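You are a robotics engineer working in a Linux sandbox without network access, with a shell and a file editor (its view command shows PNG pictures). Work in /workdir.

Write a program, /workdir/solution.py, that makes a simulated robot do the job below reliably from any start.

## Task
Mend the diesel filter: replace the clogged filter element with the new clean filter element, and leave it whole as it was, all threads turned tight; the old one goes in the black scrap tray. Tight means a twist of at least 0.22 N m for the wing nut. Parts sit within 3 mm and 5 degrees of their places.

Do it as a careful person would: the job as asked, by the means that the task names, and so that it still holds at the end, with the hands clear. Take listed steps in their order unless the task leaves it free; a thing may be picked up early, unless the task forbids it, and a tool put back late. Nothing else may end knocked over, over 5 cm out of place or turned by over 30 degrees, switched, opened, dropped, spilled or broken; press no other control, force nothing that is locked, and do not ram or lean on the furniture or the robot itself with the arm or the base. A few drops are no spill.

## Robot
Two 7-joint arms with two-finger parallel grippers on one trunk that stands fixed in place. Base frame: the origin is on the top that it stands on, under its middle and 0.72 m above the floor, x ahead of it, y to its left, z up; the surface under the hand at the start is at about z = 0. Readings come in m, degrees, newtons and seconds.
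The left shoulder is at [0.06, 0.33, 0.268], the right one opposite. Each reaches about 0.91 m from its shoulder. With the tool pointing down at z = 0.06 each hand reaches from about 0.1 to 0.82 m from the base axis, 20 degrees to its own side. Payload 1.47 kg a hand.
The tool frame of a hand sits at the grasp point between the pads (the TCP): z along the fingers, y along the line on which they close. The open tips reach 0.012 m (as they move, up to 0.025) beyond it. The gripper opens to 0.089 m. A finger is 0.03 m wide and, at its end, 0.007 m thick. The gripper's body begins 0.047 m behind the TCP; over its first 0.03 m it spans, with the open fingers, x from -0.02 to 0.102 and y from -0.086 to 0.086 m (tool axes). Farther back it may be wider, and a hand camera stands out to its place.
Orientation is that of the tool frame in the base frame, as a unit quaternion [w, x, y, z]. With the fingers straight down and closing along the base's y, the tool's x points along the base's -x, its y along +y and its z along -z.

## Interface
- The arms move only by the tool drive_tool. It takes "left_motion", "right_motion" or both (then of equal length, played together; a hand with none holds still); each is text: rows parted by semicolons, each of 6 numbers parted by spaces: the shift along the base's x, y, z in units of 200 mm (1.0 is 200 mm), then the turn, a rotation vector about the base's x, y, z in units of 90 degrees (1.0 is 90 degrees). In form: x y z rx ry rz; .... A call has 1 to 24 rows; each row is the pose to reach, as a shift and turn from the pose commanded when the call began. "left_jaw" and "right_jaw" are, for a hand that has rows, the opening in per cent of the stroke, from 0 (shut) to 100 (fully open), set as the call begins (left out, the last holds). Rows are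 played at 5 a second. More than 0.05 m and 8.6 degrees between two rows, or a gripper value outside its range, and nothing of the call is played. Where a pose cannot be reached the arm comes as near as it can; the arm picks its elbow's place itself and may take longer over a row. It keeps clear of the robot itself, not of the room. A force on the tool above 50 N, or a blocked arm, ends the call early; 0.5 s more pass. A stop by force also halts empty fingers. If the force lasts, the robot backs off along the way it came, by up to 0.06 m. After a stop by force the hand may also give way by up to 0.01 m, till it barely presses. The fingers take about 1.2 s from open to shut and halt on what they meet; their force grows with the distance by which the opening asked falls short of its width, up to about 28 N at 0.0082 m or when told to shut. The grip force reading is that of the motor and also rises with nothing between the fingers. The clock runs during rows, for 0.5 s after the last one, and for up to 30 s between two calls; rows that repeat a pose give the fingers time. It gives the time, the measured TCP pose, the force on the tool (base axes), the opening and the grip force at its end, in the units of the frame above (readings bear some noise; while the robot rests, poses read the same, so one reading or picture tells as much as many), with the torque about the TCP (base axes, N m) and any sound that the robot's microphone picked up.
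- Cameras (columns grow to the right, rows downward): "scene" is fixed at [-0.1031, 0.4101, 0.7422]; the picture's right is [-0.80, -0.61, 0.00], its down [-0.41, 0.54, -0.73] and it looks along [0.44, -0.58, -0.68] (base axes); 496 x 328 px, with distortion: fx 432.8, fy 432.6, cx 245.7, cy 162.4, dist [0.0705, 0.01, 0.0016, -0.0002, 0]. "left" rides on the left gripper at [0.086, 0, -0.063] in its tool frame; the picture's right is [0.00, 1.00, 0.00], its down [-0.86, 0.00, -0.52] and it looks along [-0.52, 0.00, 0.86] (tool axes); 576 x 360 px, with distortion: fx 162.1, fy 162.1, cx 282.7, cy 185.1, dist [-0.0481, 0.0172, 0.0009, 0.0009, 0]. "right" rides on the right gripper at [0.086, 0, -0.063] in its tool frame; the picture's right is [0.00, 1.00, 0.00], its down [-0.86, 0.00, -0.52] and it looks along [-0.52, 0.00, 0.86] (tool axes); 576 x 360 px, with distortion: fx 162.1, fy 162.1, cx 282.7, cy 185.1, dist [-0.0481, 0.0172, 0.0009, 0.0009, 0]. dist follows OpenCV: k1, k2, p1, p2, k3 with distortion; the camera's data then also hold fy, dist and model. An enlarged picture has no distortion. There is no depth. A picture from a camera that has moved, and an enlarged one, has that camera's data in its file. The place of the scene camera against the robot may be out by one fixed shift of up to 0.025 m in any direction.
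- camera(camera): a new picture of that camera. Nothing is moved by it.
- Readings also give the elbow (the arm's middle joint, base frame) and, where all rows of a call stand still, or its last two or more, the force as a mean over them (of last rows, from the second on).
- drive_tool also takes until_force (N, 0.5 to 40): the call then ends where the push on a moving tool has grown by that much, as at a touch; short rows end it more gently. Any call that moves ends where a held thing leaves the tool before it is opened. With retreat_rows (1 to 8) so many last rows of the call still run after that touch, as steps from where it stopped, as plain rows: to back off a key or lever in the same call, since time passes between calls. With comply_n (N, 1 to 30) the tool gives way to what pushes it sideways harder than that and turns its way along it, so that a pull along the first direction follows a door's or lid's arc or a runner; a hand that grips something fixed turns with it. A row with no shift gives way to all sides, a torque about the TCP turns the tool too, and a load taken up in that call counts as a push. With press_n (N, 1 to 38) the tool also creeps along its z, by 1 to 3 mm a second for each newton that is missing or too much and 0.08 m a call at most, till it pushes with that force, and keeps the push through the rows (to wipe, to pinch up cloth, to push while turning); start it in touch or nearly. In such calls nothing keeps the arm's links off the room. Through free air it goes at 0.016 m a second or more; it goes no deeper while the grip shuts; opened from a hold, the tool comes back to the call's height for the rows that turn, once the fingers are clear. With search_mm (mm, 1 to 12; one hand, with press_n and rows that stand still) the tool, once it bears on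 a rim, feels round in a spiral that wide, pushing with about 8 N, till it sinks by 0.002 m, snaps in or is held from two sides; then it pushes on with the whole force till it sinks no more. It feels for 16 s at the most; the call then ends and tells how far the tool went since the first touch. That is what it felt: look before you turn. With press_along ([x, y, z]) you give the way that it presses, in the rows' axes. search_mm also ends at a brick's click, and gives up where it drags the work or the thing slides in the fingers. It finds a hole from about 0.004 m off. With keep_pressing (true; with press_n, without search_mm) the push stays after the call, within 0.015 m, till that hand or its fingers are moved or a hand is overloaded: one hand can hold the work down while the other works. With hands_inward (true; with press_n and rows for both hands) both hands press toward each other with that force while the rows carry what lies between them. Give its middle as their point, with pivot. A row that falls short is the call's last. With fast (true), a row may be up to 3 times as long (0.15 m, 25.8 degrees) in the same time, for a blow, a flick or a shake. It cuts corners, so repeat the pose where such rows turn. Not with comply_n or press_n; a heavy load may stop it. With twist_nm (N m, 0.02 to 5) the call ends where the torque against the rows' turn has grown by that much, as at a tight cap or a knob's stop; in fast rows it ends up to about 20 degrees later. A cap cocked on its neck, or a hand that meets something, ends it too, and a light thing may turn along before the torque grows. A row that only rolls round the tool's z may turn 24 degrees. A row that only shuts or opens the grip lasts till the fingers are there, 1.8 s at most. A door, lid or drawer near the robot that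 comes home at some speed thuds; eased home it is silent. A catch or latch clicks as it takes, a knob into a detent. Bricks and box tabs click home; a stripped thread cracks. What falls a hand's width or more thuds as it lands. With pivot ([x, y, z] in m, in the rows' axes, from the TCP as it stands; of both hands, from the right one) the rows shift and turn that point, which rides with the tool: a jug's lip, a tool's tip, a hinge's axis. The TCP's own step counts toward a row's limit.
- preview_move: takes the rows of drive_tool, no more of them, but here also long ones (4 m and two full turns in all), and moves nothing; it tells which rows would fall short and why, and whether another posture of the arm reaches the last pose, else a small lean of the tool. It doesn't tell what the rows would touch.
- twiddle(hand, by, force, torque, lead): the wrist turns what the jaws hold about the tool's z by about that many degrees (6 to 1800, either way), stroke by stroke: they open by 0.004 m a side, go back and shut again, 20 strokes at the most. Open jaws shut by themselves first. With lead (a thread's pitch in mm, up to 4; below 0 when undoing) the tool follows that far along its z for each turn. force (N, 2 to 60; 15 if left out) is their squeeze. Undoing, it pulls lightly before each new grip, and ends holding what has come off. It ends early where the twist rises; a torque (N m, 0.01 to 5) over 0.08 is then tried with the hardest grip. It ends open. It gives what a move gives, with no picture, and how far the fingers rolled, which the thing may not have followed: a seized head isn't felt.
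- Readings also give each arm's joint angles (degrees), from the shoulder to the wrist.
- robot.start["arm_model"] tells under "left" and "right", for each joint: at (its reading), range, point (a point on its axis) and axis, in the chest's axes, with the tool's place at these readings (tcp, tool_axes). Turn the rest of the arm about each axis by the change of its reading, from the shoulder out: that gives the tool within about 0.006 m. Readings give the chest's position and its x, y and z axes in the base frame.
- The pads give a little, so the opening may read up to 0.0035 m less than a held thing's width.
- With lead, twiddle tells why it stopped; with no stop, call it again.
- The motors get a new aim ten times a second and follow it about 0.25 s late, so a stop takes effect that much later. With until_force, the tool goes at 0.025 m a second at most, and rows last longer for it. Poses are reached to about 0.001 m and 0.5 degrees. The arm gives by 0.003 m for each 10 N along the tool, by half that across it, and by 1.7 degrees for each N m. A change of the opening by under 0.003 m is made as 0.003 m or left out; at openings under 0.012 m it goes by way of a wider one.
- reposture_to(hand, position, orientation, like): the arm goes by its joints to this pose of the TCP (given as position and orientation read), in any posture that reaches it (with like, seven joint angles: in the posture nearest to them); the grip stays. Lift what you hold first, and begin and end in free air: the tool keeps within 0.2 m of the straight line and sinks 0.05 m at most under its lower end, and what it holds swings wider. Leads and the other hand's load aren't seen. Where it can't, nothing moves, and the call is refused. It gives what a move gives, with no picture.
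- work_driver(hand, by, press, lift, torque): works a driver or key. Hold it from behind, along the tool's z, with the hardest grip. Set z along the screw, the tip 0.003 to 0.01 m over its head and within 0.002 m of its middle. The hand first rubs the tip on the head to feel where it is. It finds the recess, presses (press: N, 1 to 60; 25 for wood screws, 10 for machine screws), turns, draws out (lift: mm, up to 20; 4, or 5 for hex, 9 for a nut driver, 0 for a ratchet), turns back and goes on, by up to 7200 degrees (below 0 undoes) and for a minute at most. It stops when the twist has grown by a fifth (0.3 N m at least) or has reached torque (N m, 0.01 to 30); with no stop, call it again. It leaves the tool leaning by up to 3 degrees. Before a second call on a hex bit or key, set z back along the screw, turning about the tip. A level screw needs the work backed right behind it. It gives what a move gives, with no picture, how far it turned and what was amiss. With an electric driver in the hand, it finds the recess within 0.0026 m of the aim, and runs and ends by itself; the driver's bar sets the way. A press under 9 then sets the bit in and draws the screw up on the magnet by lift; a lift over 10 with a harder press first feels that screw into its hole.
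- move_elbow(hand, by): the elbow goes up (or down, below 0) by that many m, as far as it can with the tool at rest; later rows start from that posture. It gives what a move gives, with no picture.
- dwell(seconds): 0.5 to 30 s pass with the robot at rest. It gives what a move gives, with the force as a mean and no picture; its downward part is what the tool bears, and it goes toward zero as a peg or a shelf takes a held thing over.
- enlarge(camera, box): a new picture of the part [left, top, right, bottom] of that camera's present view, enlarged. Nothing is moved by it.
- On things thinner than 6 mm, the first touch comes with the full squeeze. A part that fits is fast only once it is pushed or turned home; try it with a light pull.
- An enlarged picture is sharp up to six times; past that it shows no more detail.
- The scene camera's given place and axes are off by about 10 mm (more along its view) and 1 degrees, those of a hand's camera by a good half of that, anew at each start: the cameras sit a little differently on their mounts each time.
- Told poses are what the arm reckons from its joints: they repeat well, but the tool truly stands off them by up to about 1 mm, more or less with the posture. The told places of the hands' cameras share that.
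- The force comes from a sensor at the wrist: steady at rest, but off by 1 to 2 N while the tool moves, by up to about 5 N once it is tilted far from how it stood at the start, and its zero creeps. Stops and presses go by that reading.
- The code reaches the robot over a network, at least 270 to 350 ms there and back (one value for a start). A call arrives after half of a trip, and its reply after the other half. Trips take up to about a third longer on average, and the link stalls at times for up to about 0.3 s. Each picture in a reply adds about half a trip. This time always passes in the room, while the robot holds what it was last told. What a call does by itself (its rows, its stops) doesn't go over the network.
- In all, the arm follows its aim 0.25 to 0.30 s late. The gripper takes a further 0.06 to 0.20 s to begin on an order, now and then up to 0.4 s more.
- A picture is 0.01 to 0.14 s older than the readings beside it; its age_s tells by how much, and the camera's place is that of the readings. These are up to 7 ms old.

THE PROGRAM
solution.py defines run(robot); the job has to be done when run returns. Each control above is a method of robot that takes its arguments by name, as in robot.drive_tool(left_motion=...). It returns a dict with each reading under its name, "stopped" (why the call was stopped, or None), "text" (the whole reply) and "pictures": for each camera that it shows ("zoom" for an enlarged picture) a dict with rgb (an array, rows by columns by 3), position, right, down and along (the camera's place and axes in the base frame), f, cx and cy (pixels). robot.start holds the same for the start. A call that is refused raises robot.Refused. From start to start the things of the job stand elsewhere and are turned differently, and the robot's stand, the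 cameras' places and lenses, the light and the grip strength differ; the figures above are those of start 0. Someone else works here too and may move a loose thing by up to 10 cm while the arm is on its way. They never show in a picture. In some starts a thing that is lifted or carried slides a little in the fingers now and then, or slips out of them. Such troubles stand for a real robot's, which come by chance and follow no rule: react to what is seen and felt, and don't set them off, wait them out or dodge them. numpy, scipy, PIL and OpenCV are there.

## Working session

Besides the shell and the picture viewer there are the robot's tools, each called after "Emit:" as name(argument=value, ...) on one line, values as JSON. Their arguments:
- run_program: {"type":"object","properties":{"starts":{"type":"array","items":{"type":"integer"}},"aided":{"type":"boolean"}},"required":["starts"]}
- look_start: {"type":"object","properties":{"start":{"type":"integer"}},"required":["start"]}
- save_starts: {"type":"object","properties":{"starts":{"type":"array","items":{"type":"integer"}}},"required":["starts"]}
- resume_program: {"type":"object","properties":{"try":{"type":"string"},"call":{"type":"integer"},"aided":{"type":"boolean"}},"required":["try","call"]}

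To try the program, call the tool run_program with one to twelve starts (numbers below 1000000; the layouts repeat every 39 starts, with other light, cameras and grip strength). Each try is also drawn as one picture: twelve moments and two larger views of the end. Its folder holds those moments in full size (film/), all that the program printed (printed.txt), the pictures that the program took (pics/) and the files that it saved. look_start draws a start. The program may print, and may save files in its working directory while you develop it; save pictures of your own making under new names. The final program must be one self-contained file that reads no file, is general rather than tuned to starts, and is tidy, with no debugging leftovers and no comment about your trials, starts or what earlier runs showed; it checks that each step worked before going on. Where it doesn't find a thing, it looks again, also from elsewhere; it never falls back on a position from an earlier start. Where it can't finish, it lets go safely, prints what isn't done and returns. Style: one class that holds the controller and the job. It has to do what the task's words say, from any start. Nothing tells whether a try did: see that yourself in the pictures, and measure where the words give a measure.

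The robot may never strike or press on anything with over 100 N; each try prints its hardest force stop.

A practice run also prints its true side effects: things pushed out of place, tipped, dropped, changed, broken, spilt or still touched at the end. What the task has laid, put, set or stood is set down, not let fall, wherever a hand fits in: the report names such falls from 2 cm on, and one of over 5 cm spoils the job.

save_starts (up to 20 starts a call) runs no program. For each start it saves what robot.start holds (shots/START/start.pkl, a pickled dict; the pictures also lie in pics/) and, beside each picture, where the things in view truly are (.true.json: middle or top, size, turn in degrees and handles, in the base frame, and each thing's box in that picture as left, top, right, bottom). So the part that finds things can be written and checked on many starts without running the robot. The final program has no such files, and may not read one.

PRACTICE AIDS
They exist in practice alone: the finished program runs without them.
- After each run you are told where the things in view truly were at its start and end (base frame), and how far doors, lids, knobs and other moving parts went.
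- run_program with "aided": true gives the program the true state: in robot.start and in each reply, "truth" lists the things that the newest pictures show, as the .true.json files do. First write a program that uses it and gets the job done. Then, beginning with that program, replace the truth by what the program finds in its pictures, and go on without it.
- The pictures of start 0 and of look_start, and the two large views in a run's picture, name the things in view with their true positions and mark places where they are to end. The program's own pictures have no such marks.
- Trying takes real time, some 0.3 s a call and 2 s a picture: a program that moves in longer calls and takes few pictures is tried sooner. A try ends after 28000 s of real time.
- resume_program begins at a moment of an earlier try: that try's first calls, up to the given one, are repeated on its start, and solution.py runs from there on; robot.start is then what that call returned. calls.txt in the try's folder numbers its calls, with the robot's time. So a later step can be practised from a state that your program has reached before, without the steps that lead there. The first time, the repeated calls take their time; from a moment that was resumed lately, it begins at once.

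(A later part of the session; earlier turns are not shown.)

```bash
cd /workdir && cat src/b_vision.py
```

```text
# ---------------------------------------------------------------- pictures

def make_view(picture, tcp, tool, gap, mount):
    view = SimpleNamespace(picture=picture, tcp=tcp, tool=tool, gap=gap, cache={})
    view.size = np.array(picture["rgb"].shape[1::-1])
    view.image = cv2.GaussianBlur(np.sqrt(picture["rgb"].astype(np.float32) / 255), (0, 0), 0.8)
    return aim(view, mount)


def told_mount(picture, tcp, tool):
    """A mount is a camera's pose in the tool's frame: its position and a rotation vector."""
    axes = np.array([picture[key] for key in ("right", "down", "along")])
    return np.r_[(picture["position"] - tcp) @ tool, Rotation.from_matrix((axes @ tool).T).as_rotvec()]


def aim(view, mount):
    view.mount, view.eye = mount, view.tcp + view.tool @ mount[:3]
    view.axes = (view.tool @ Rotation.from_rotvec(mount[3:]).as_matrix()).T
    return view


def project(view, points):
    seen = (points - view.eye) @ view.axes.T
    x, y = np.moveaxis(seen[..., :2] / np.maximum(seen[..., 2:], 1e-3), -1, 0)
    picture = view.picture
    if picture.get("dist") is not None:
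        k1, k2, p1, p2, k3 = picture["dist"]
        r2 = np.minimum(x * x + y * y, 6.0)
        gain = 1 + r2 * (k1 + r2 * (k2 + r2 * k3))
        x, y = x * gain + 2 * p1 * x * y + p2 * (r2 + 2 * x * x), y * gain + p1 * (r2 + 2 * y * y) + 2 * p2 * x * y
    return np.stack([picture["cx"] + picture["f"] * x, picture["cy"] + picture.get("fy", picture["f"]) * y], -1)


def on_level(view, pixel, height):
    """Where the ray through a pixel meets the level plane at that height."""
    picture = view.picture
    lens = np.array([[picture["f"], 0, picture["cx"]], [0, picture.get("fy", picture["f"]), picture["cy"]], [0, 0, 1]])
    dist = None if picture.get("dist") is None else np.array(picture["dist"], float)
    ray = np.r_[cv2.undistortPoints(np.array([[pixel]], float), lens, dist)[0, 0], 1] @ view.axes
    return view.eye + ray * (height - view.eye[2]) / min(ray[2], -1e-3)


def sample(image, pixels):
    pixels = np.clip(pixels, -10, 5000).astype(np.float32)
    return cv2.remap(image, pixels[..., 0], pixels[..., 1], cv2.INTER_LINEAR)


def square(size):
    return np.ones((size, size), np.uint8)


def colours(view):
    """Masks of the colours in a view, judged against the green of the bench."""
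    if "colours" not in view.cache:
        logs = np.log(cv2.GaussianBlur(view.picture["rgb"].astype(np.float32), (0, 0), 0.9) + 4)
        tones = np.dstack([logs[..., 0] - logs[..., 1], logs[..., 2] - logs[..., 1], logs[..., 1]])
        green = (tones[..., 0] + tones[..., 1] < -0.25) & (abs(tones[..., 0] - tones[..., 1]) < 0.4)
        bench_tone = np.median(tones[green], 0) if green.sum() > 500 else (-0.22, -0.22, 4.6)
        red, blue, light = np.moveaxis(tones - bench_tone, -1, 0)
        bench = (red + blue < 0.26) & (abs(red - blue) < 0.3)
        grey = ~bench & (red - blue > -0.45) & (red - blue < 0.6)
        masks = dict(bench=bench, grey=grey, dark=grey & (light < -0.15), pale=grey & (light > 0),
                     blue=blue - red > 0.55, red=(red > 0.85) & (red + blue > 0.3),
                     yellow=(red - blue > 0.65) & (red + blue <= 0.3))
        view.cache["colours"] = {name: mask.astype(np.uint8) for name, mask in masks.items()}
    return view.cache["colours"]


def silhouette(view, thing, pose):
    """The mask of a thing's convex outline, and the area of that outline, also beyond the picture."""
    hull = cv2.convexHull(np.clip(project(view, points_of(thing, pose)), -2000, 2000).astype(np.int32))
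    return cv2.fillConvexPoly(np.zeros(view.size[::-1], np.uint8), hull, 1), max(cv2.contourArea(hull), 1)


def colour_share(view, thing, pose):
    """The share of a thing's outline that is filled with its own colours."""
    inside, area = silhouette(view, thing, pose)
    return sum((colours(view)[colour] & inside).sum() for colour in thing.colours) / area


def patches(view, thing, known, covered):
    """Where the middle of a thing may be: at patches of its colours, of about its size, that are no part of the known
    things and have bench or those things round them. To part a thing from a like-coloured one that it has fallen
    against, further passes cut out the covered points of the bench, and whatever is broad."""
    masks, found = colours(view), []
    ground, taken, cut = masks["bench"].astype(float), np.zeros_like(masks["bench"]), np.zeros_like(masks["bench"])
    columns, rows = np.clip(project(view, covered), 0, view.size - 1).round().astype(int).T
    cut[rows, columns] = 1
    for name, pose in known.items():
        inside = cv2.dilate(silhouette(view, THINGS[name], pose)[0], square(5))
        ground = np.maximum(ground, 0.4 * inside)
        if name != "filter":
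            taken |= inside & (masks["dark"] if name == "tray" else 1)
    full = max(2 * thing.radius, thing.height) * 2 * thing.radius
    broad = cv2.morphologyEx(1 - masks["bench"], cv2.MORPH_OPEN, cv2.getStructuringElement(cv2.MORPH_ELLIPSE, (21, 21)))
    for colour, left_out in product(thing.colours, (0, cv2.dilate(cut, square(5)), broad)):
        mask = cv2.morphologyEx(masks[colour] & (1 - (taken | left_out)), cv2.MORPH_CLOSE, square(3))
        count, labels, stats, centres = cv2.connectedComponentsWithStats(mask)
        for label in np.flatnonzero(stats[1:count, cv2.CC_STAT_AREA] >= 10) + 1:
            point = on_level(view, centres[label], 0.005 if colour == "blue" else 0.55 * thing.height)
            area = stats[label, cv2.CC_STAT_AREA] * ((point - view.eye) @ view.axes[2] / view.picture["f"]) ** 2
            to_arm = min(np.linalg.norm((point - shoulder)[:2]) for shoulder in SHOULDERS.values())
            if 0.04 * full < area < 2.5 * full and point[0] > -0.02 and 0.11 < to_arm < 0.75:
                patch = (labels == label).astype(np.uint8)
                ring = cv2.dilate(patch, square(15)) > cv2.dilate(patch, square(7))
                merit = ground[ring].mean() * min(area / (0.25 * full), 1)
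                if merit > 0.03:
                    found.append((merit, point))
    return spread_out([point for _, point in sorted(found, key=lambda patch: -patch[0])], thing.radius, 10)


def bare_bench(view, points):
    return sample(cv2.morphologyEx(colours(view)["bench"], cv2.MORPH_OPEN, square(7)), project(view, points)) > 0


def find_walls(bare):
    """The two walls of the corner, as the square pair of lines that the bench runs along: rows of nx, ny, offset."""
    bare = cv2.morphologyEx(bare.astype(np.uint8), cv2.MORPH_OPEN, square(3))
    _, labels, stats, _ = cv2.connectedComponentsWithStats(bare)
    cells = MAP[(labels > 0) & (stats[labels, cv2.CC_STAT_AREA] > 400)][:, :2]
    if len(cells) == 0:
        raise RuntimeError("the bench is not to be seen")

    def corner(angle):
        normals = direction(np.array([angle, angle - 90]))[:, :2]
        depth = cells @ normals.T
        return np.sum(depth > depth.max(0) - 0.025), np.c_[normals, np.sort(depth, 0)[-20] + 0.005]

    return max((corner(angle) for angle in range(-20, 66)), key=lambda found: found[0])[1]


# ---------------------------------------------------------------- fitting shapes to pictures

def outline(view, body, place, axes):
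    """The edges of a body that the view sees: points and directions, in the body's frame."""
    eye = (view.eye - place) @ axes
    points, tangents, n1, n2 = body.edges.transpose(1, 0, 2)
    front1, front2 = (np.sum((eye - points) * normal, 1) > 0 for normal in (n1, n2))
    keep = (front1 != front2) | (front1 & (np.sum(n1 * n2, 1) < 0.8))
    points, tangents = [points[keep]], [tangents[keep]]

    r, z, nr, nz = body.walls.T
    cosine = (nr * r - nz * (eye[2] - z)) / (nr * np.hypot(*eye[:2]) + 1e-12)
    keep = abs(cosine) < 1
    for side in (-1, 1):
        out = direction(heading(eye) + side * np.degrees(np.arccos(cosine[keep])))
        points.append(out * r[keep, None] + UP * z[keep, None])
        tangents.append(UP * nr[keep, None] - out * nz[keep, None])
    points, tangents = np.concatenate(points), np.concatenate(tangents)

    rays = points[:, None] + unit(eye - points)[:, None] * np.geomspace(0.001, 0.14, 40)[:, None]
    rows, columns = (np.clip(length / SECTION_CELL + 0.5, 0, size - 1).astype(int)
                     for length, size in zip((rays[..., 2], np.hypot(rays[..., 0], rays[..., 1])), body.section.shape))
    hidden = (body.section[rows, columns] > 0) & (rays[..., 2] > 0)
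    for planes in body.planes:
        hidden |= (rays @ planes[:, :3].T + planes[:, 3]).max(-1) < -0.0002
    x, y, z = np.moveaxis((rays @ axes.T + place - view.tcp) @ view.tool, -1, 0)
    hidden |= (abs(x) < 0.017) & (z < FINGER_TIPS) & (z > -0.06) & (abs(abs(y) - view.gap / 2 - 0.006) < 0.0068)
    pixels = project(view, points @ axes.T + place)
    keep = ~hidden.any(1) & ((pixels > 4) & (pixels < view.size - 5)).all(1)
    return points[keep], tangents[keep]


def seen_edges(view, body, place, axes):
    """The visible edge points of a body, with their pixels and the normals to them in the picture."""
    points, tangents = outline(view, body, place, axes)
    world = points @ axes.T + place
    pixels = project(view, world)
    along = unit(project(view, world + 1e-4 * tangents @ axes.T) - pixels)
    return points, pixels, along[:, ::-1] * (-1, 1)


def edge_field(view, blur):
    """For each pixel, the direction of the colour edge there, as a double-angle vector of length up to 1."""
    if blur not in view.cache:
        gx, gy = (cv2.Sobel(view.image, -1, *order, scale=1 / 8) for order in ((1, 0), (0, 1)))
        xx, yy, xy = (gx * gx).sum(2), (gy * gy).sum(2), (gx * gy).sum(2)
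        field = np.dstack([xx - yy, 2 * xy]) / (xx + yy + 0.02 ** 2)[..., None]
        view.cache[blur] = cv2.GaussianBlur(field, (0, 0), blur)
    return view.cache[blur]


def agreement(view, body, place, axes, shifts=((0, 0, 0),), blur=0.7):
    """How well the picture's edges bear the body out (up to 1), for each shift of its place. Edges that all run
    one way, as those of any straight thing do, count for nothing."""
    points, _, normals = seen_edges(view, body, place, axes)
    if len(points) < 40:
        return np.zeros(len(shifts))
    thin = slice(None, None, 1 + len(points) // 250)
    expected = direction(2 * heading(normals[thin]))[:, :2]
    field = sample(edge_field(view, blur), project(view, points[thin] @ axes.T + place + np.array(shifts)[:, None]))
    return np.mean(np.sum(field * (expected - expected.mean(0)), 2), 1)


def match_edges(view, body, place, axes, reach):
    """For each edge point of the body, the picture's edge within so many pixels, with a weight."""
    points, pixels, normals = seen_edges(view, body, place, axes)
    if len(points) == 0:
        return points, pixels, normals, np.zeros(0)
    steps = np.arange(-reach - 1, reach + 1.01, 0.5)
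    lines = pixels[:, None] + steps[:, None] * normals[:, None]
    shades = sum(sample(view.image, lines + k * normals[:, None, ::-1] * (-1, 1)) for k in (-1, 0, 1)) / 3
    slope = np.linalg.norm(shades[:, 2:] - shades[:, :-2], axis=2)
    before, here, after = slope[:, :-2], slope[:, 1:-1], slope[:, 2:]
    merit = np.minimum(here, 0.06) * (here >= before) * (here > after) * np.exp(-(steps[2:-2] / reach) ** 2)
    best = np.arange(len(points)), merit.argmax(1)
    bend = np.maximum(2 * here[best] - before[best] - after[best], 1e-6)
    offset = steps[2:-2][best[1]] + np.clip(0.25 * (after[best] - before[best]) / bend, -0.25, 0.25)
    weight = np.clip((here[best] - 0.008) / 0.03, 0, 1) * (merit[best] > 0)
    return points, pixels + offset[:, None] * normals, normals, weight


def misfit(view, matches, place, axes):
    points, pixels, normals, weight = matches
    return np.sum((project(view, points @ axes.T + place) - pixels) * normals, 1) * weight


def refine(view, body, place, axes, slack, reaches=(4, 3, 2)):
    """Fit a pose to the edges. Slack is how far it may give: along x, y, z in m, and about them in degrees."""
    slack = np.array(slack, float)
    free = np.flatnonzero(slack)

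    def moved(x):
        change = np.zeros(6)
        change[free] = x * slack[free]
        return place + change[:3], Rotation.from_rotvec(change[3:], degrees=True).as_matrix() @ axes

    def residuals(x, matches):
        return np.r_[misfit(view, matches, *moved(x)), x]

    x = np.zeros(len(free))
    for reach in reaches:
        matches = match_edges(view, body, *moved(x), reach)
        x = least_squares(residuals, x, args=(matches,), loss="cauchy", f_scale=reach / 3, max_nfev=12).x
    fit = make_pose(*moved(x))
    fit.score = agreement(view, body, fit.place, fit.axes)[0]
    if not body.planes:
        fit.axes = turned_like(fit.axes, axes)
    return fit


def locate(view, body, poses, reach, slack, lifts=(0,)):
    """Search round each pose, sideways within reach and at the given lifts, then refine the best finds."""
    pixel = np.linalg.norm(poses[0][0] - view.eye) / view.picture["f"]
    step, kept = (reach / 10, 8) if len(poses) > 200 else (max(2 * pixel, reach / 16), 3)
    line = np.arange(-round(reach / step), round(reach / step) + 1) * step
    shifts = np.array([(x, y, z) for x in line for y in line for z in lifts])
    blur = round(max(1.5, 0.6 * step / pixel))
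    finds = []
    for place, axes in poses:
        scores = agreement(view, body, place, axes, shifts, blur)
        finds.append((scores.max(), place + shifts[scores.argmax()], axes))
    finds.sort(key=lambda find: -find[0])
    fits = [refine(view, body, place, axes, slack, (2 * blur + 2,) * 2 + (4, 3, 2)) for _, place, axes in finds[:kept]]
    return max(fits, key=lambda fit: fit.score)


def calibrate(views, body, place, axes):
    """The camera's true mount, and the pose of a standing body, from several views of that body."""
    told = views[0].mount
    slack, lifts = (0.02, 0.02, 0.01, 1, 1, 6), (-0.008, 0, 0.008)
    fits = [locate(view, body, [(place, axes)], 0.02, slack, lifts) for view in views]
    poses = [(fit.place, fit.axes) for fit in fits]
    scale = np.array([0.005] * 3 + [0.01] * 3 + [0.02, 0.02, 10])

    def unpack(x):
        for view in views:
            aim(view, told + x[:6] * scale[:6])
        return place + np.r_[x[6:8] * scale[6:8], 0], turn(UP, x[8] * scale[8]) @ axes

    def residuals(x, matches):
        pose = unpack(x)
        return np.concatenate([misfit(view, match, *pose) for view, match in zip(views, matches)] + [x])

    x = np.zeros(9)
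    for reach in (3, 4, 3, 2):
        matches = [match_edges(view, body, *pose, reach) for view, pose in zip(views, poses)]
        x = least_squares(residuals, x, args=(matches,), loss="cauchy", f_scale=reach / 3, max_nfev=25).x
        poses = [unpack(x)] * len(views)
    score = min(agreement(view, body, *poses[0])[0] for view in views)
    return views[0].mount, SimpleNamespace(place=poses[0][0], axes=poses[0][1], score=score)
```

```bash
cd /workdir && sed -n 1,480p src/c_job.py
```

```text
# ---------------------------------------------------------------- the robot at its job

class Mechanic:
    """Works with one arm at a time, the other folded away. A step that fails raises RuntimeError and is tried again."""

    def __init__(self, robot):
        self.robot = robot
        self.readings = dict(robot.start)
        self.lenses = {}                # the first view of each hand's camera, to aim enlargements with
        for self.hand in SIDES:
            picture = robot.start["pictures"][self.hand]
            mount = told_mount(picture, self.tcp, self.tool)
            self.lenses[self.hand] = make_view(picture, self.tcp, self.tool, self.gap, mount)
        self.mounts = {}                # each camera's true mount, once it is measured
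        self.walls = np.zeros((0, 3))
        self.bare = np.zeros(MAP.shape[:2], bool)
        self.leaflet = []               # posts that stand for the leaflet
        self.snags = {hand: [] for hand in SIDES}       # stances beyond which an arm has not got
        self.found = {}                 # the poses of the things that are not in the hand
        self.stack = ["old", "cup", "lid", "nut"]
        self.scrapped = False           # whether the clogged element has been set down in the tray
        self.load = None                # what the hand holds: its name, and its pose in the tool's frame

    # ------------------------------------------------------------ readings

    def call(self, control, **arguments):
        try:
            reply = getattr(self.robot, control)(**arguments)
        except self.robot.Refused as refusal:
            raise RuntimeError(f"{control} was refused: {refusal}") from refusal
        self.readings.update(reply)
        return reply

    def reading(self, name):
        return np.array(self.readings[f"{self.hand}_{name}"])

    @property
    def tcp(self):
        return self.reading("position")

    @property
    def tool(self):
        return Rotation.from_quat(np.roll(self.reading("orientation"), -1)).as_matrix()

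    @property
    def gap(self):
        return float(self.reading("finger_gap"))

    @property
    def stance(self):
        """The present stance; its yaw runs on beyond half a turn as the wrist's joint does."""
        tool = self.tool
        yaw = yaw_at(self.hand, self.tcp, SIDES[self.hand] * self.reading("joint angles")[6])
        yaw += wrap(heading(tool[:, 1]) - 90 - yaw)
        return np.r_[self.tcp, yaw, np.degrees(np.arctan2(tool[2, 0], -tool[2, 2]))]

    @property
    def held(self):
        """The pose of the load in the base frame."""
        return make_pose(self.tcp + self.tool @ self.load.place, self.tool @ self.load.axes)

    def twist(self):
        """The torque with which the nut holds back against tightening, as a mean of several readings."""
        return np.mean([self.call("dwell", seconds=0.5)[f"{self.hand}_torque"][2] for _ in range(5)])

    # ------------------------------------------------------------ moving

    def drive(self, rows, gap=None, **options):
        """Play rows of shifts and turns; True if the touch, twist or search that was asked for has ended them."""
        options[f"{self.hand}_motion"] = "; ".join(" ".join(f"{x:.5f}" for x in row / ROW_UNITS) for row in rows)
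        if gap is not None:
            options[f"{self.hand}_jaw"] = 100 * min(float(gap) / STROKE, 1)
        reply = self.call("drive_tool", **options)
        stopped = reply["stopped"] or ""
        if "left the tool" in stopped or (self.load and self.gap < 0.002):
            self.load = None
            raise RuntimeError("the part has slipped from the fingers")
        as_asked = "asked" in stopped or "search_mm" in options
        if any("out of reach" in key for key in reply) or (stopped and not as_asked):
            self.snags[self.hand].append(self.stance)
            raise RuntimeError(stopped or "the arm could not follow its way")
        return bool(stopped)

    def set_jaws(self, gap, **options):
        self.drive(np.zeros((2, 6)), gap, **options)

    def follow(self, stances, step=0.035, gap=None, **options):
        """Move through one or more stances; True if a touch has ended the move."""
        stances = spaced(np.vstack([self.stance, stances]), step)
        for part in np.array_split(stances, 1 + (len(stances) - 1) // 22):
            turns = Rotation.from_matrix(tool_axes(part) @ self.tool.T).as_rotvec(degrees=True)
            rows = np.c_[part[:, :3] - self.tcp, turns]
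            if self.drive([*rows, rows[-1]], gap, **options):
                return True
        return False

    def feel(self, stance, force=3, step=0.003):
        """Move slowly toward a stance; True if something is touched on the way."""
        return self.follow(stance, step, until_force=force)

    def settle(self, stance):
        for _ in range(3):
            if np.linalg.norm(self.tcp - stance[:3]) > 0.0006:
                self.follow(stance)

    def raise_elbow(self):
        """Bring the arm back into one upright plane if its elbow has drifted aside; near a wall, do so early."""
        elbow = self.reading("elbow")
        to_wall = np.min(self.walls[:, 2] - self.walls[:, :2] @ elbow[:2], initial=1)
        drift = np.linalg.norm(elbow - arm_balls(self.hand, self.stance[None])[0, 6, :3])
        if drift > (0.06 if to_wall > 0.22 else 0.03):
            self.call("move_elbow", hand=self.hand, by=0.3)

    def spin(self, angle, step, rise=0, gap=None, **options):
        """Turn the tool about the upright by rows of that step; True if a twist has ended the turn."""
        count = int(abs(angle) / step) + 1
        rows = np.linspace(np.zeros(6), (0, 0, rise, 0, 0, angle), count + 1)[1:]
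        return self.drive(rows, gap, **options)

    def cruising_height(self):
        hang = np.linalg.norm(points_of(THINGS[self.load.name], self.load), axis=1).max() if self.load else 0
        return CRUISE + max(hang, FINGER_TIPS)

    def swing_to(self, stance):
        """Go to a stance by the joints, ending with the whole arm in one upright plane."""
        orientation = np.roll(Rotation.from_matrix(tool_axes(stance)).as_quat(), 1)
        self.call("reposture_to", hand=self.hand, position=stance[:3].tolist(), orientation=orientation.tolist(),
                  like=upright_joints(self.hand, stance).tolist())
        if np.linalg.norm(self.tcp - stance[:3]) > 0.02:
            raise RuntimeError(f"the {self.hand} arm has not reached its posture")

    def rise(self, height=0):
        top = self.stance
        top[2] = max(top[2], height, self.cruising_height())
        self.follow(within_reach(self.hand, np.linspace(self.stance, top, 8)), 0.02)
        if points_outward(self.hand, top) or top[4] > 45:
            self.swing_to(within_reach(self.hand, self.stance[None] * (1, 1, 1, 1, 0))[0])

    def travel(self, goal, gap=None):
        """Go to a stance over the tops of things, by the route that has most room."""
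        if points_outward(self.hand, self.stance) or self.stance[4] > 45:
            self.rise()
        if points_outward(self.hand, goal):
            above = np.r_[goal[:2], self.cruising_height(), goal[3:]]
            self.travel(np.r_[above[:4], 0], gap)
            self.swing_to(above)
            self.follow(goal, 0.02)
            return
        start = self.stance
        goal = np.r_[goal[:3], yaw_at(self.hand, goal[:3], roll_at(self.hand, goal)), goal[4]]
        level = max(start[2], goal[2], self.cruising_height())
        heights = (level, level + 0.06, level + 0.12, self.cruising_height())
        routes = [route(self.hand, start, goal, height, bow) for height in heights for bow in BOWS]

        def crowding(legs):
            room = self.clearance(self.hand, np.vstack(legs)[4:-4], max(self.gap, gap or 0), reach=False)
            return np.sum(np.maximum(ROOMY - 0.01 - room, 0) ** 2).round(5)

        legs = [leg for leg in min(routes, key=crowding) if np.any(np.ptp(leg, axis=0) > (0.002, 0.002, 0.002, 1, 1))]
        for leg in legs:
            options = dict(gap=gap) if leg is legs[-1] else {}
            if options and self.clearance(self.hand, leg[-4:], gap or self.gap, reach=False).min() < -0.005:
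                options["until_force"] = 10
            if self.follow(leg[1:], **options):
                self.snags[self.hand].append(self.stance)
                raise RuntimeError("the hand has met something on its way")
            self.raise_elbow()
        if gap is not None and abs(self.gap - min(gap, STROKE)) > 0.004:
            self.set_jaws(gap)

    def swing_through(self, stops):
        for stop in stops:
            self.swing_to(polar_stance(self.hand, *stop))

    def use(self, hand):
        """Fold the working arm away and bring out the other, unless it is the one that is wanted."""
        if hand != self.hand:
            self.travel(polar_stance(self.hand, *FOLDING[0]))
            self.swing_through(FOLDING[1:])
            self.hand = hand
            self.swing_through(FOLDING[-2::-1])

    # ------------------------------------------------------------ room to move

    def clearance(self, hand, stances, gap, ignore=(), reach=True):
        """For each stance, the least gap from the arm and its load to anything that it must not touch."""
        load = []
        if self.load:
            thing = THINGS[self.load.name]
            load = [(*middle_of(thing, self.load), max(thing.radius, thing.height / 2) + 0.005)]
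        arm, grip = arm_balls(hand, stances), hand_balls(stances, gap, load)
        balls = np.concatenate([arm[:, 5:], grip], 1)
        other = "left" if hand == "right" else "right"
        rest = polar_stance(other, *FOLDING[-1])[None]
        posts = self.leaflet + [post for name, pose in self.found.items() if name not in [*ignore, *self.stack]
                                for post in posts_of(THINGS[name], pose)]
        if "filter" in self.found and "filter" not in ignore:
            posts += [(*self.found["filter"].place[:2], part.radius, part.seat + part.height + 0.008)
                      for part in map(THINGS.get, self.stack)]
        to_walls = (self.walls[:, 2] - balls[..., :2] @ self.walls[:, :2].T - balls[..., 3:]).min((1, 2), initial=1)
        to_walls -= 0.0015 * sideways_lean(hand, stances)
        gaps = [np.minimum(to_walls, 4 * to_walls),
                gaps_to_posts(balls, np.reshape(posts, (-1, 4))),
                gaps_to_balls(balls, POLE) - 0.01,
                gaps_to_balls(balls, np.vstack([arm_balls(other, rest)[0], hand_balls(rest, STROKE)[0]])) - 0.04,
                gaps_to_balls(np.concatenate([arm[:, -2:], grip], 1), arm[:, :5]) + 0.01,
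                (balls[:, :15, 2] - balls[:, :15, 3]).min(1) + 0.01]
        for snag in self.snags[hand]:       # a snag rules out a goal at any height, but a route only near its own
            apart = np.c_[(stances - snag)[:, :2 if reach else 3], 0.001 * wrap(stances[:, 3] - snag[3])]
            gaps.append(np.linalg.norm(apart, axis=1) - 0.03)
        if reach:
            span = np.linalg.norm(arm_plane(hand, stances)[2], axis=1)
            gaps += [span - SHORTEST_REACH, LONGEST_REACH - span]
        return np.min(gaps, 0)

    def room(self, hand, stances, gap, ignore=()):
        """For each stance, the room there and on the way down to it; far below 0 where it strains the wrist."""
        on_the_way = [shifted(stances, 0.15 * UP)]
        if stances[:, 4].any():
            on_the_way += [drawn_back(stances, 0.055), shifted(stances, 0.18 * UP) * (1, 1, 1, 1, 0)]
        rooms = [self.clearance(hand, shifted(stances, lift * UP), gap, ignore) for lift in (0, 0.04)]
        rooms += [self.clearance(hand, above, gap, ignore, reach=False) for above in on_the_way]
        return np.minimum(np.min(rooms, 0), ROOMY) - strains_wrist(hand, stances)

    def easiest(self, hand, stances, gap, ignore=(), costs=0):
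        """The stance with most room, and that room; the costs and the roll of the wrist count against a stance."""
        rooms = self.room(hand, stances, gap, ignore)
        index = np.argmax(rooms - costs - 5e-5 * abs(roll_at(hand, stances)))
        best = stances[index]
        return np.r_[best[:3], yaw_at(hand, best[:3], roll_at(hand, best)), best[4]], rooms[index]

    def best_hold(self, hand, name, ignore=()):
        """The best way to take a part, with its stance and merit. One that merely moves the part is the last choice."""
        choices = holds(THINGS[name], self.found[name])
        for index, hold in enumerate(choices):
            hold.stance, room = self.easiest(hand, hold.stances, hold.width + 0.025, [name, *ignore])
            hold.index, hold.merit = index, min(room, room / 10) - hold.cost if hold.cost else room
            if hold.merit > 0:
                return hold
        return max(choices, key=lambda hold: hold.merit)

    def stroke_middle(self, hand):
        """The roll round which the hand has most room to wind the nut, and that room."""
        place = self.found["filter"].place + (THINGS["nut"].seat + THINGS["nut"].grip) * UP
        rolls = np.arange(-LARGEST_ROLL, LARGEST_ROLL + 1, 15)
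        room = self.clearance(hand, stances_at(place, yaw_at(hand, place, rolls)), NUT_GAP, ["filter"])
        rooms = {middle: min(room[abs(rolls - middle) <= 120].min(), ROOMY) for middle in (0, 15, -15, 30, -30)}
        return max(rooms.items(), key=lambda item: item[1])

    def stud_stances(self, name):
        place = self.found["filter"].place + (THINGS[name].seat + THINGS[name].grip) * UP
        return stances_at(place, range(0, 360, 10))

    def tray_stances(self, tcp_height):
        tray = self.found["tray"]
        offsets = np.array([(x, y, 0) for x in (0, -0.02, 0.02) for y in (0, -0.02, 0.02)])
        return stances_at(tray.place + offsets @ tray.axes.T + tcp_height * UP, range(0, 360, 15))

    def room_at_tray(self, hand, name):
        return self.easiest(hand, self.tray_stances(THINGS[name].grip), THINGS[name].width + 0.02, ["tray"])[1]

    def room_at_stud(self, hand, name):
        room = self.easiest(hand, self.stud_stances(name), THINGS[name].width + 0.02, ["filter"])[1]
        return min(room, self.stroke_middle(hand)[1]) if name == "nut" else room

    def room_to_right(self, hand, name):
        spots = self.free_spots(hand, LARGEST_TILT)
        stances = np.c_[spots + FINGER_TIPS * UP, yaw_at(hand, spots, 0), np.full(len(spots), LARGEST_TILT)]
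        return self.room(hand, stances, THINGS[name].waist[1] + 0.02, [name]).max()

    def has_room(self, room_at, name):
        """Whether the working hand has room for a part at a place, or nearly as much as the other hand."""
        return room_at(self.hand, name) >= min(0, max(room_at(hand, name) for hand in SIDES) - KEEP_HAND)

    def choose_hand(self, name, room_at=None):
        """Take the hand with most room to fetch a part and bring it to a place; the working one has the preference."""

        def merit(hand):
            room = self.room_at_stud(hand, name) if name in self.stack else self.best_hold(hand, name).merit
            return min(room, max(room_at(hand, name), -0.02) if room_at else ROOMY) + KEEP_HAND * (hand == self.hand)

        self.use(max(SIDES, key=merit))
        if self.hand not in self.mounts:
            self.calibrate_camera()

    def free_spots(self, hand, tilt):
        """Points on the bare bench with room round them, the best first. A hand that tilts outward needs far ones."""
        normals = self.walls[:, :2].T
        near_side = np.min([shoulder[:2] @ normals for shoulder in SHOULDERS.values()], 0)
        reach = np.linalg.norm((MAP - SHOULDERS[hand])[..., :2], axis=-1)
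        usable = (MAP[..., :2] @ normals > near_side + 0.07).all(-1) & (MAP[..., 0] > 0.13)
        usable &= (reach > 0.23) & (reach < 0.57 + 0.001 * max(tilt, 0))
        points = MAP[usable]
        room = 0.01 * cv2.distanceTransform(self.bare.astype(np.uint8), cv2.DIST_L2, 5)[usable] + 0.02
        for name, pose in self.found.items():
            x, y, radius, _ = posts_of(THINGS[name], pose)[0]
            room = np.minimum(room, np.hypot(points[:, 0] - x, points[:, 1] - y) - radius)
        work = self.found["filter"].place if "filter" in self.found else self.tcp
        merits = np.minimum(room, 0.1) - 0.1 * np.linalg.norm(points - work, axis=1)
        merits -= 2 * np.maximum(0.23 + 0.004 * tilt - reach[usable], 0)
        order = np.argsort(-merits)
        spots = spread_out(points[order][room[order] > 0.06], 0.035, 150 if tilt else 12)
        if not spots:
            raise RuntimeError("there is no free spot on the bench")
        return np.array(spots)

    # ------------------------------------------------------------ looking

    def look(self, point=None, size=0):
        """A view from the working hand: the whole of it, or enlarged to a field of that size round a point."""
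        if point is None:
            picture = self.call("camera", camera=self.hand)["pictures"][self.hand]
        else:
            lens = self.lenses[self.hand]
            point = lens.tcp + lens.tool @ ((point - self.tcp) @ self.tool)
            depth = max((point - lens.eye) @ lens.axes[2], 0.02)
            share = np.clip(size * lens.picture["f"] / depth / lens.size[1], 0.17, 1)
            corner = np.clip(project(lens, point) - share * lens.size / 2, 0, (1 - share) * lens.size)
            box = np.r_[corner, corner + share * lens.size].round().astype(int).tolist()
            picture = self.call("enlarge", camera=self.hand, box=box)["pictures"]["zoom"]
        mount = self.mounts.get(self.hand, self.lenses[self.hand].mount)
        return make_view(picture, self.tcp, self.tool, self.gap, mount)

    def fit(self, view, name, poses, reach):
        """The pose in which the view shows a thing at rest, near one of the given poses; None if it does not."""
        body = filter_body(self.stack) if name == "filter" else THINGS[name].body
        fit = locate(view, body, poses, reach, (0.02, 0.02, 0, 0, 0, 6))
        if name in PARTS:
            propped = refine(view, body, fit.place, fit.axes, (0.005, 0.005, 0.005, 4, 4, 4), (6, 4, 3, 2))
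            raised = bottom_of(THINGS[name], propped) - bottom_of(THINGS[name], fit)
            if propped.score > fit.score + 0.1 and abs(raised) < 0.009:
                fit = propped
        return fit if self.convincing(view, name, fit) else None

    def convincing(self, view, name, fit, least=0.32):
        """Whether the edges fit and the colours agree; less colour will do for a sure fit of an upright thing."""
        least_share = 0.2 if fit.score > SURE and is_upright(fit) else 0.3
        return fit.score > least and (name == "filter" or colour_share(view, THINGS[name], fit) > least_share)

    def fits_near(self, view, name, point, reach):
        """The fits for a thing near a point of the bench, the tray or the filter's plate: for each way in which it
        can rest by itself and, if none is sure, for a part that leans against something."""
        thing = THINGS[name]
        floors = [THINGS[under].floor for under in ("tray", "filter")
                  if under in self.found and under != name and lies_over(point, THINGS[under], self.found[under])]
        point = np.r_[point[:2], max(floors, default=0)]
        fits = [self.fit(view, name, poses_over(point, thing, resting_angles(thing, tilt)), reach)
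                for tilt in thing.tilts]
        if name in PARTS and not any(fit and fit.score > SURE for fit in fits):
            poses = poses_over(point, thing, leaning_angles(thing))
            fit = locate(view, thing.body, poses, 0.8 * reach, (0.005, 0.005, 0.002, 12, 12, 12))
            if self.convincing(view, name, fit, SURE) and abs(bottom_of(thing, fit) - point[2]) < 0.009:
                fits.append(fit)
        return fits

    def recognise(self, view, name):
        """Look closely at whatever may be the thing in a whole view, and note the best fit."""
        thing, fits = THINGS[name], [self.found.pop(name, None)]
        points = patches(view, thing, self.found, MAP[~self.bare])
        if name in HIDING_PLACES:
            under, places = HIDING_PLACES[name]
            points += list(self.found[under].place + places @ self.found[under].axes.T)
        for point in points:
            close = self.look(point, 2 * max(thing.radius, thing.height / 2) + 0.08)
            fits += self.fits_near(close, name, point, 0.05 if thing.radius > 0.025 else 0.025)
            if any(fit and fit.score > SURE + 0.07 for fit in fits):
                break
        if any(fits):
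            self.found[name] = max(filter(None, fits), key=lambda fit: fit.score)

    def search(self, *names, least_views=0):
        """Look over the bench from one place after another until the things are found for sure."""
        names = [name for name in names if name not in self.found]
        for count, place in enumerate(LOOKOUTS):
            missing = [name for name in names if name not in self.found or self.found[name].score < SURE]
            if not missing and count >= least_views:
                return
            stance = within_reach(self.hand, stances_at(place, [180]))
            if self.clearance(self.hand, stance, self.gap, reach=False)[0] > 0.02:
                self.travel(stance[0])
                view = self.look()
                self.bare |= bare_bench(view, MAP)
                for name in missing:
                    self.recognise(view, name)
        for name in names:
            if name not in self.found:
                raise RuntimeError(f"the {THINGS[name].label} is not to be seen")

    def survey(self):
        """Find the things of the job, and take whatever else hides the bench for the leaflet."""
        self.search("filter", "new", "tray", least_views=3)
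        within_walls = (MAP[..., :2] @ self.walls[:, :2].T < self.walls[:, 2] - 0.03).all(-1)
        hidden = ~self.bare & within_walls & (MAP[..., 0] > 0.2)
        for name, pose in self.found.items():
            hidden &= np.linalg.norm(MAP - pose.place, axis=-1) > THINGS[name].radius + 0.03
        broad = cv2.dilate(cv2.erode(hidden.astype(np.uint8), square(7)), square(11)) > 0
        hidden &= broad & (np.linalg.norm(MAP, axis=-1) < 0.7)
        self.leaflet = leaflet_posts(MAP[::2, ::2][hidden[::2, ::2]], self.walls[0])

    def see_again(self, name):
        """Measure a thing that is in view afresh, and return the view. Fails where it is no longer there."""
        thing, pose = THINGS[name], self.found.pop(name)
        if name == "filter":
            view = self.look(pose.place + 0.11 * UP, 0.11)
        else:
            view = self.look(middle_of(thing, pose), 2 * max(thing.radius, thing.height / 2) + 0.035)
        fits = self.fits_near(view, name, middle_of(thing, pose), 0.02) if name in PARTS else []
        if not fits or not is_upright(pose):
            fits.append(self.fit(view, name, turned(pose, (0, -8, 8)), 0.02))
        if not any(fits):
            raise RuntimeError(f"the {thing.label} is not where it was")
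        fit = self.found[name] = max(filter(None, fits), key=lambda fit: fit.score)
        if not thing.blocks:
            fit.axes = turned_like(fit.axes, pose.axes)
        return view

    def on_stud(self, view, name):
        """The pose in which the view shows a part on the stud, at its seat or caught above it; None if it does not."""
        thing, stud = THINGS[name], self.found["filter"]
        poses = turned(make_pose(stud.place + thing.seat * UP, stud.axes), range(0, 180 if thing.blocks else 1, 4))
        fit = locate(view, thing.body, poses, 0, (0, 0, 0.005, 0, 0, 6), np.arange(0, 0.012, 0.001))
        if self.convincing(view, name, fit, 0.25):
            return fit
        fit = locate(view, thing.body, poses[::3], 0.004, (0.003, 0.003, 0.005, 4, 4, 6), np.arange(0, 0.04, 0.002))
        return fit if self.convincing(view, name, fit) else None

    def calibrate_camera(self):
        """Measure how the working hand's camera sits on its mount, from several views of the filter."""
        stud, views = self.found["filter"], []
        middle = self.stroke_middle(self.hand)[0]
        for back, aside, height, roll in CALIBRATION:
            stance = stances_at(stud.place + height * UP, [yaw_at(self.hand, stud.place, middle + roll)])[0]
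            stance = within_reach(self.hand, shifted(stance, -tool_axes(stance) @ (back, aside, 0))[None])
            if self.clearance(self.hand, stance, NUT_GAP, ["filter"], reach=False)[0] > 0.005:
                self.travel(stance[0], NUT_GAP)
                views.append(self.look(stud.place + 0.1 * UP, 0.15))
        if len(views) < 3:
            raise RuntimeError("there is no room to look at the filter")
        del self.found["filter"]
        mount, fit = calibrate(views, filter_body(self.stack), stud.place, stud.axes)
        if fit.score < 0.32:
            raise RuntimeError("the views of the filter do not agree")
        self.mounts[self.hand], self.found["filter"] = mount, fit

    def see_load(self, may_have_slid=True):
        """Measure how the upright load sits in the fingers."""
        thing, pose = THINGS[self.load.name], self.held
        view = self.look(middle_of(thing, pose), max(2 * thing.radius, thing.height) + 0.015)
        if may_have_slid:
            slides = np.arange(-0.014, 0.005, 0.001)
            fit = locate(view, thing.body, [(pose.place, pose.axes)], 0, (0, 0, 0.005, 0, 0, 0), slides)
            if abs(fit.place[2] - pose.place[2]) > 0.0012:
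                pose = fit
        poses = turned(pose, range(-28, 29, 4) if thing.blocks else (0,))
        fit = locate(view, thing.body, poses, 0.003, (0.003, 0.003, 0, 0, 0, 6))
        if self.convincing(view, self.load.name, fit):
            self.load.place, self.load.axes = (fit.place - self.tcp) @ self.tool, self.tool.T @ fit.axes

    # ------------------------------------------------------------ handling parts

    def carrying(self, points, yaws):
        """The stances that bring the load over each point, with its lowest part at the point's height."""
        stances = stances_at(points, yaws, self.load.release)
        axes = tool_axes(stances)
        lowest = (points_of(THINGS[self.load.name], self.load) @ axes[0, 2]).min()
        centre = self.load.place if self.load.purpose == "fitting" else middle_of(THINGS[self.load.name], self.load)
        stances[:, :3] -= np.c_[(axes @ centre)[:, :2], np.full(len(stances), lowest)]
        return stances

    def hover(self, stance):
        """Bring the laden hand over a stance, a little back from it so that the camera sees what lies below."""
        back = -STAND_OFF * tool_axes(stance)[:, 0] * (1, 1, 0)
        over = shifted(stance, (self.cruising_height() - stance[2]) * UP)
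        room = self.clearance(self.hand, shifted(over, back)[None], self.gap, ["filter"], reach=False)[0]
        self.travel(over if room < 0.01 else shifted(over, back))

    def shut_on(self, width, purpose="fitting"):
        """Shut the fingers and check their gap. On a fallen or cramped part the hand gives way as they shut."""
        self.set_jaws(0, **({} if purpose == "fitting" else dict(comply_n=6)))
        if not (0.003 if purpose == "moving" else width - 0.005) < self.gap < width + 0.005:
```

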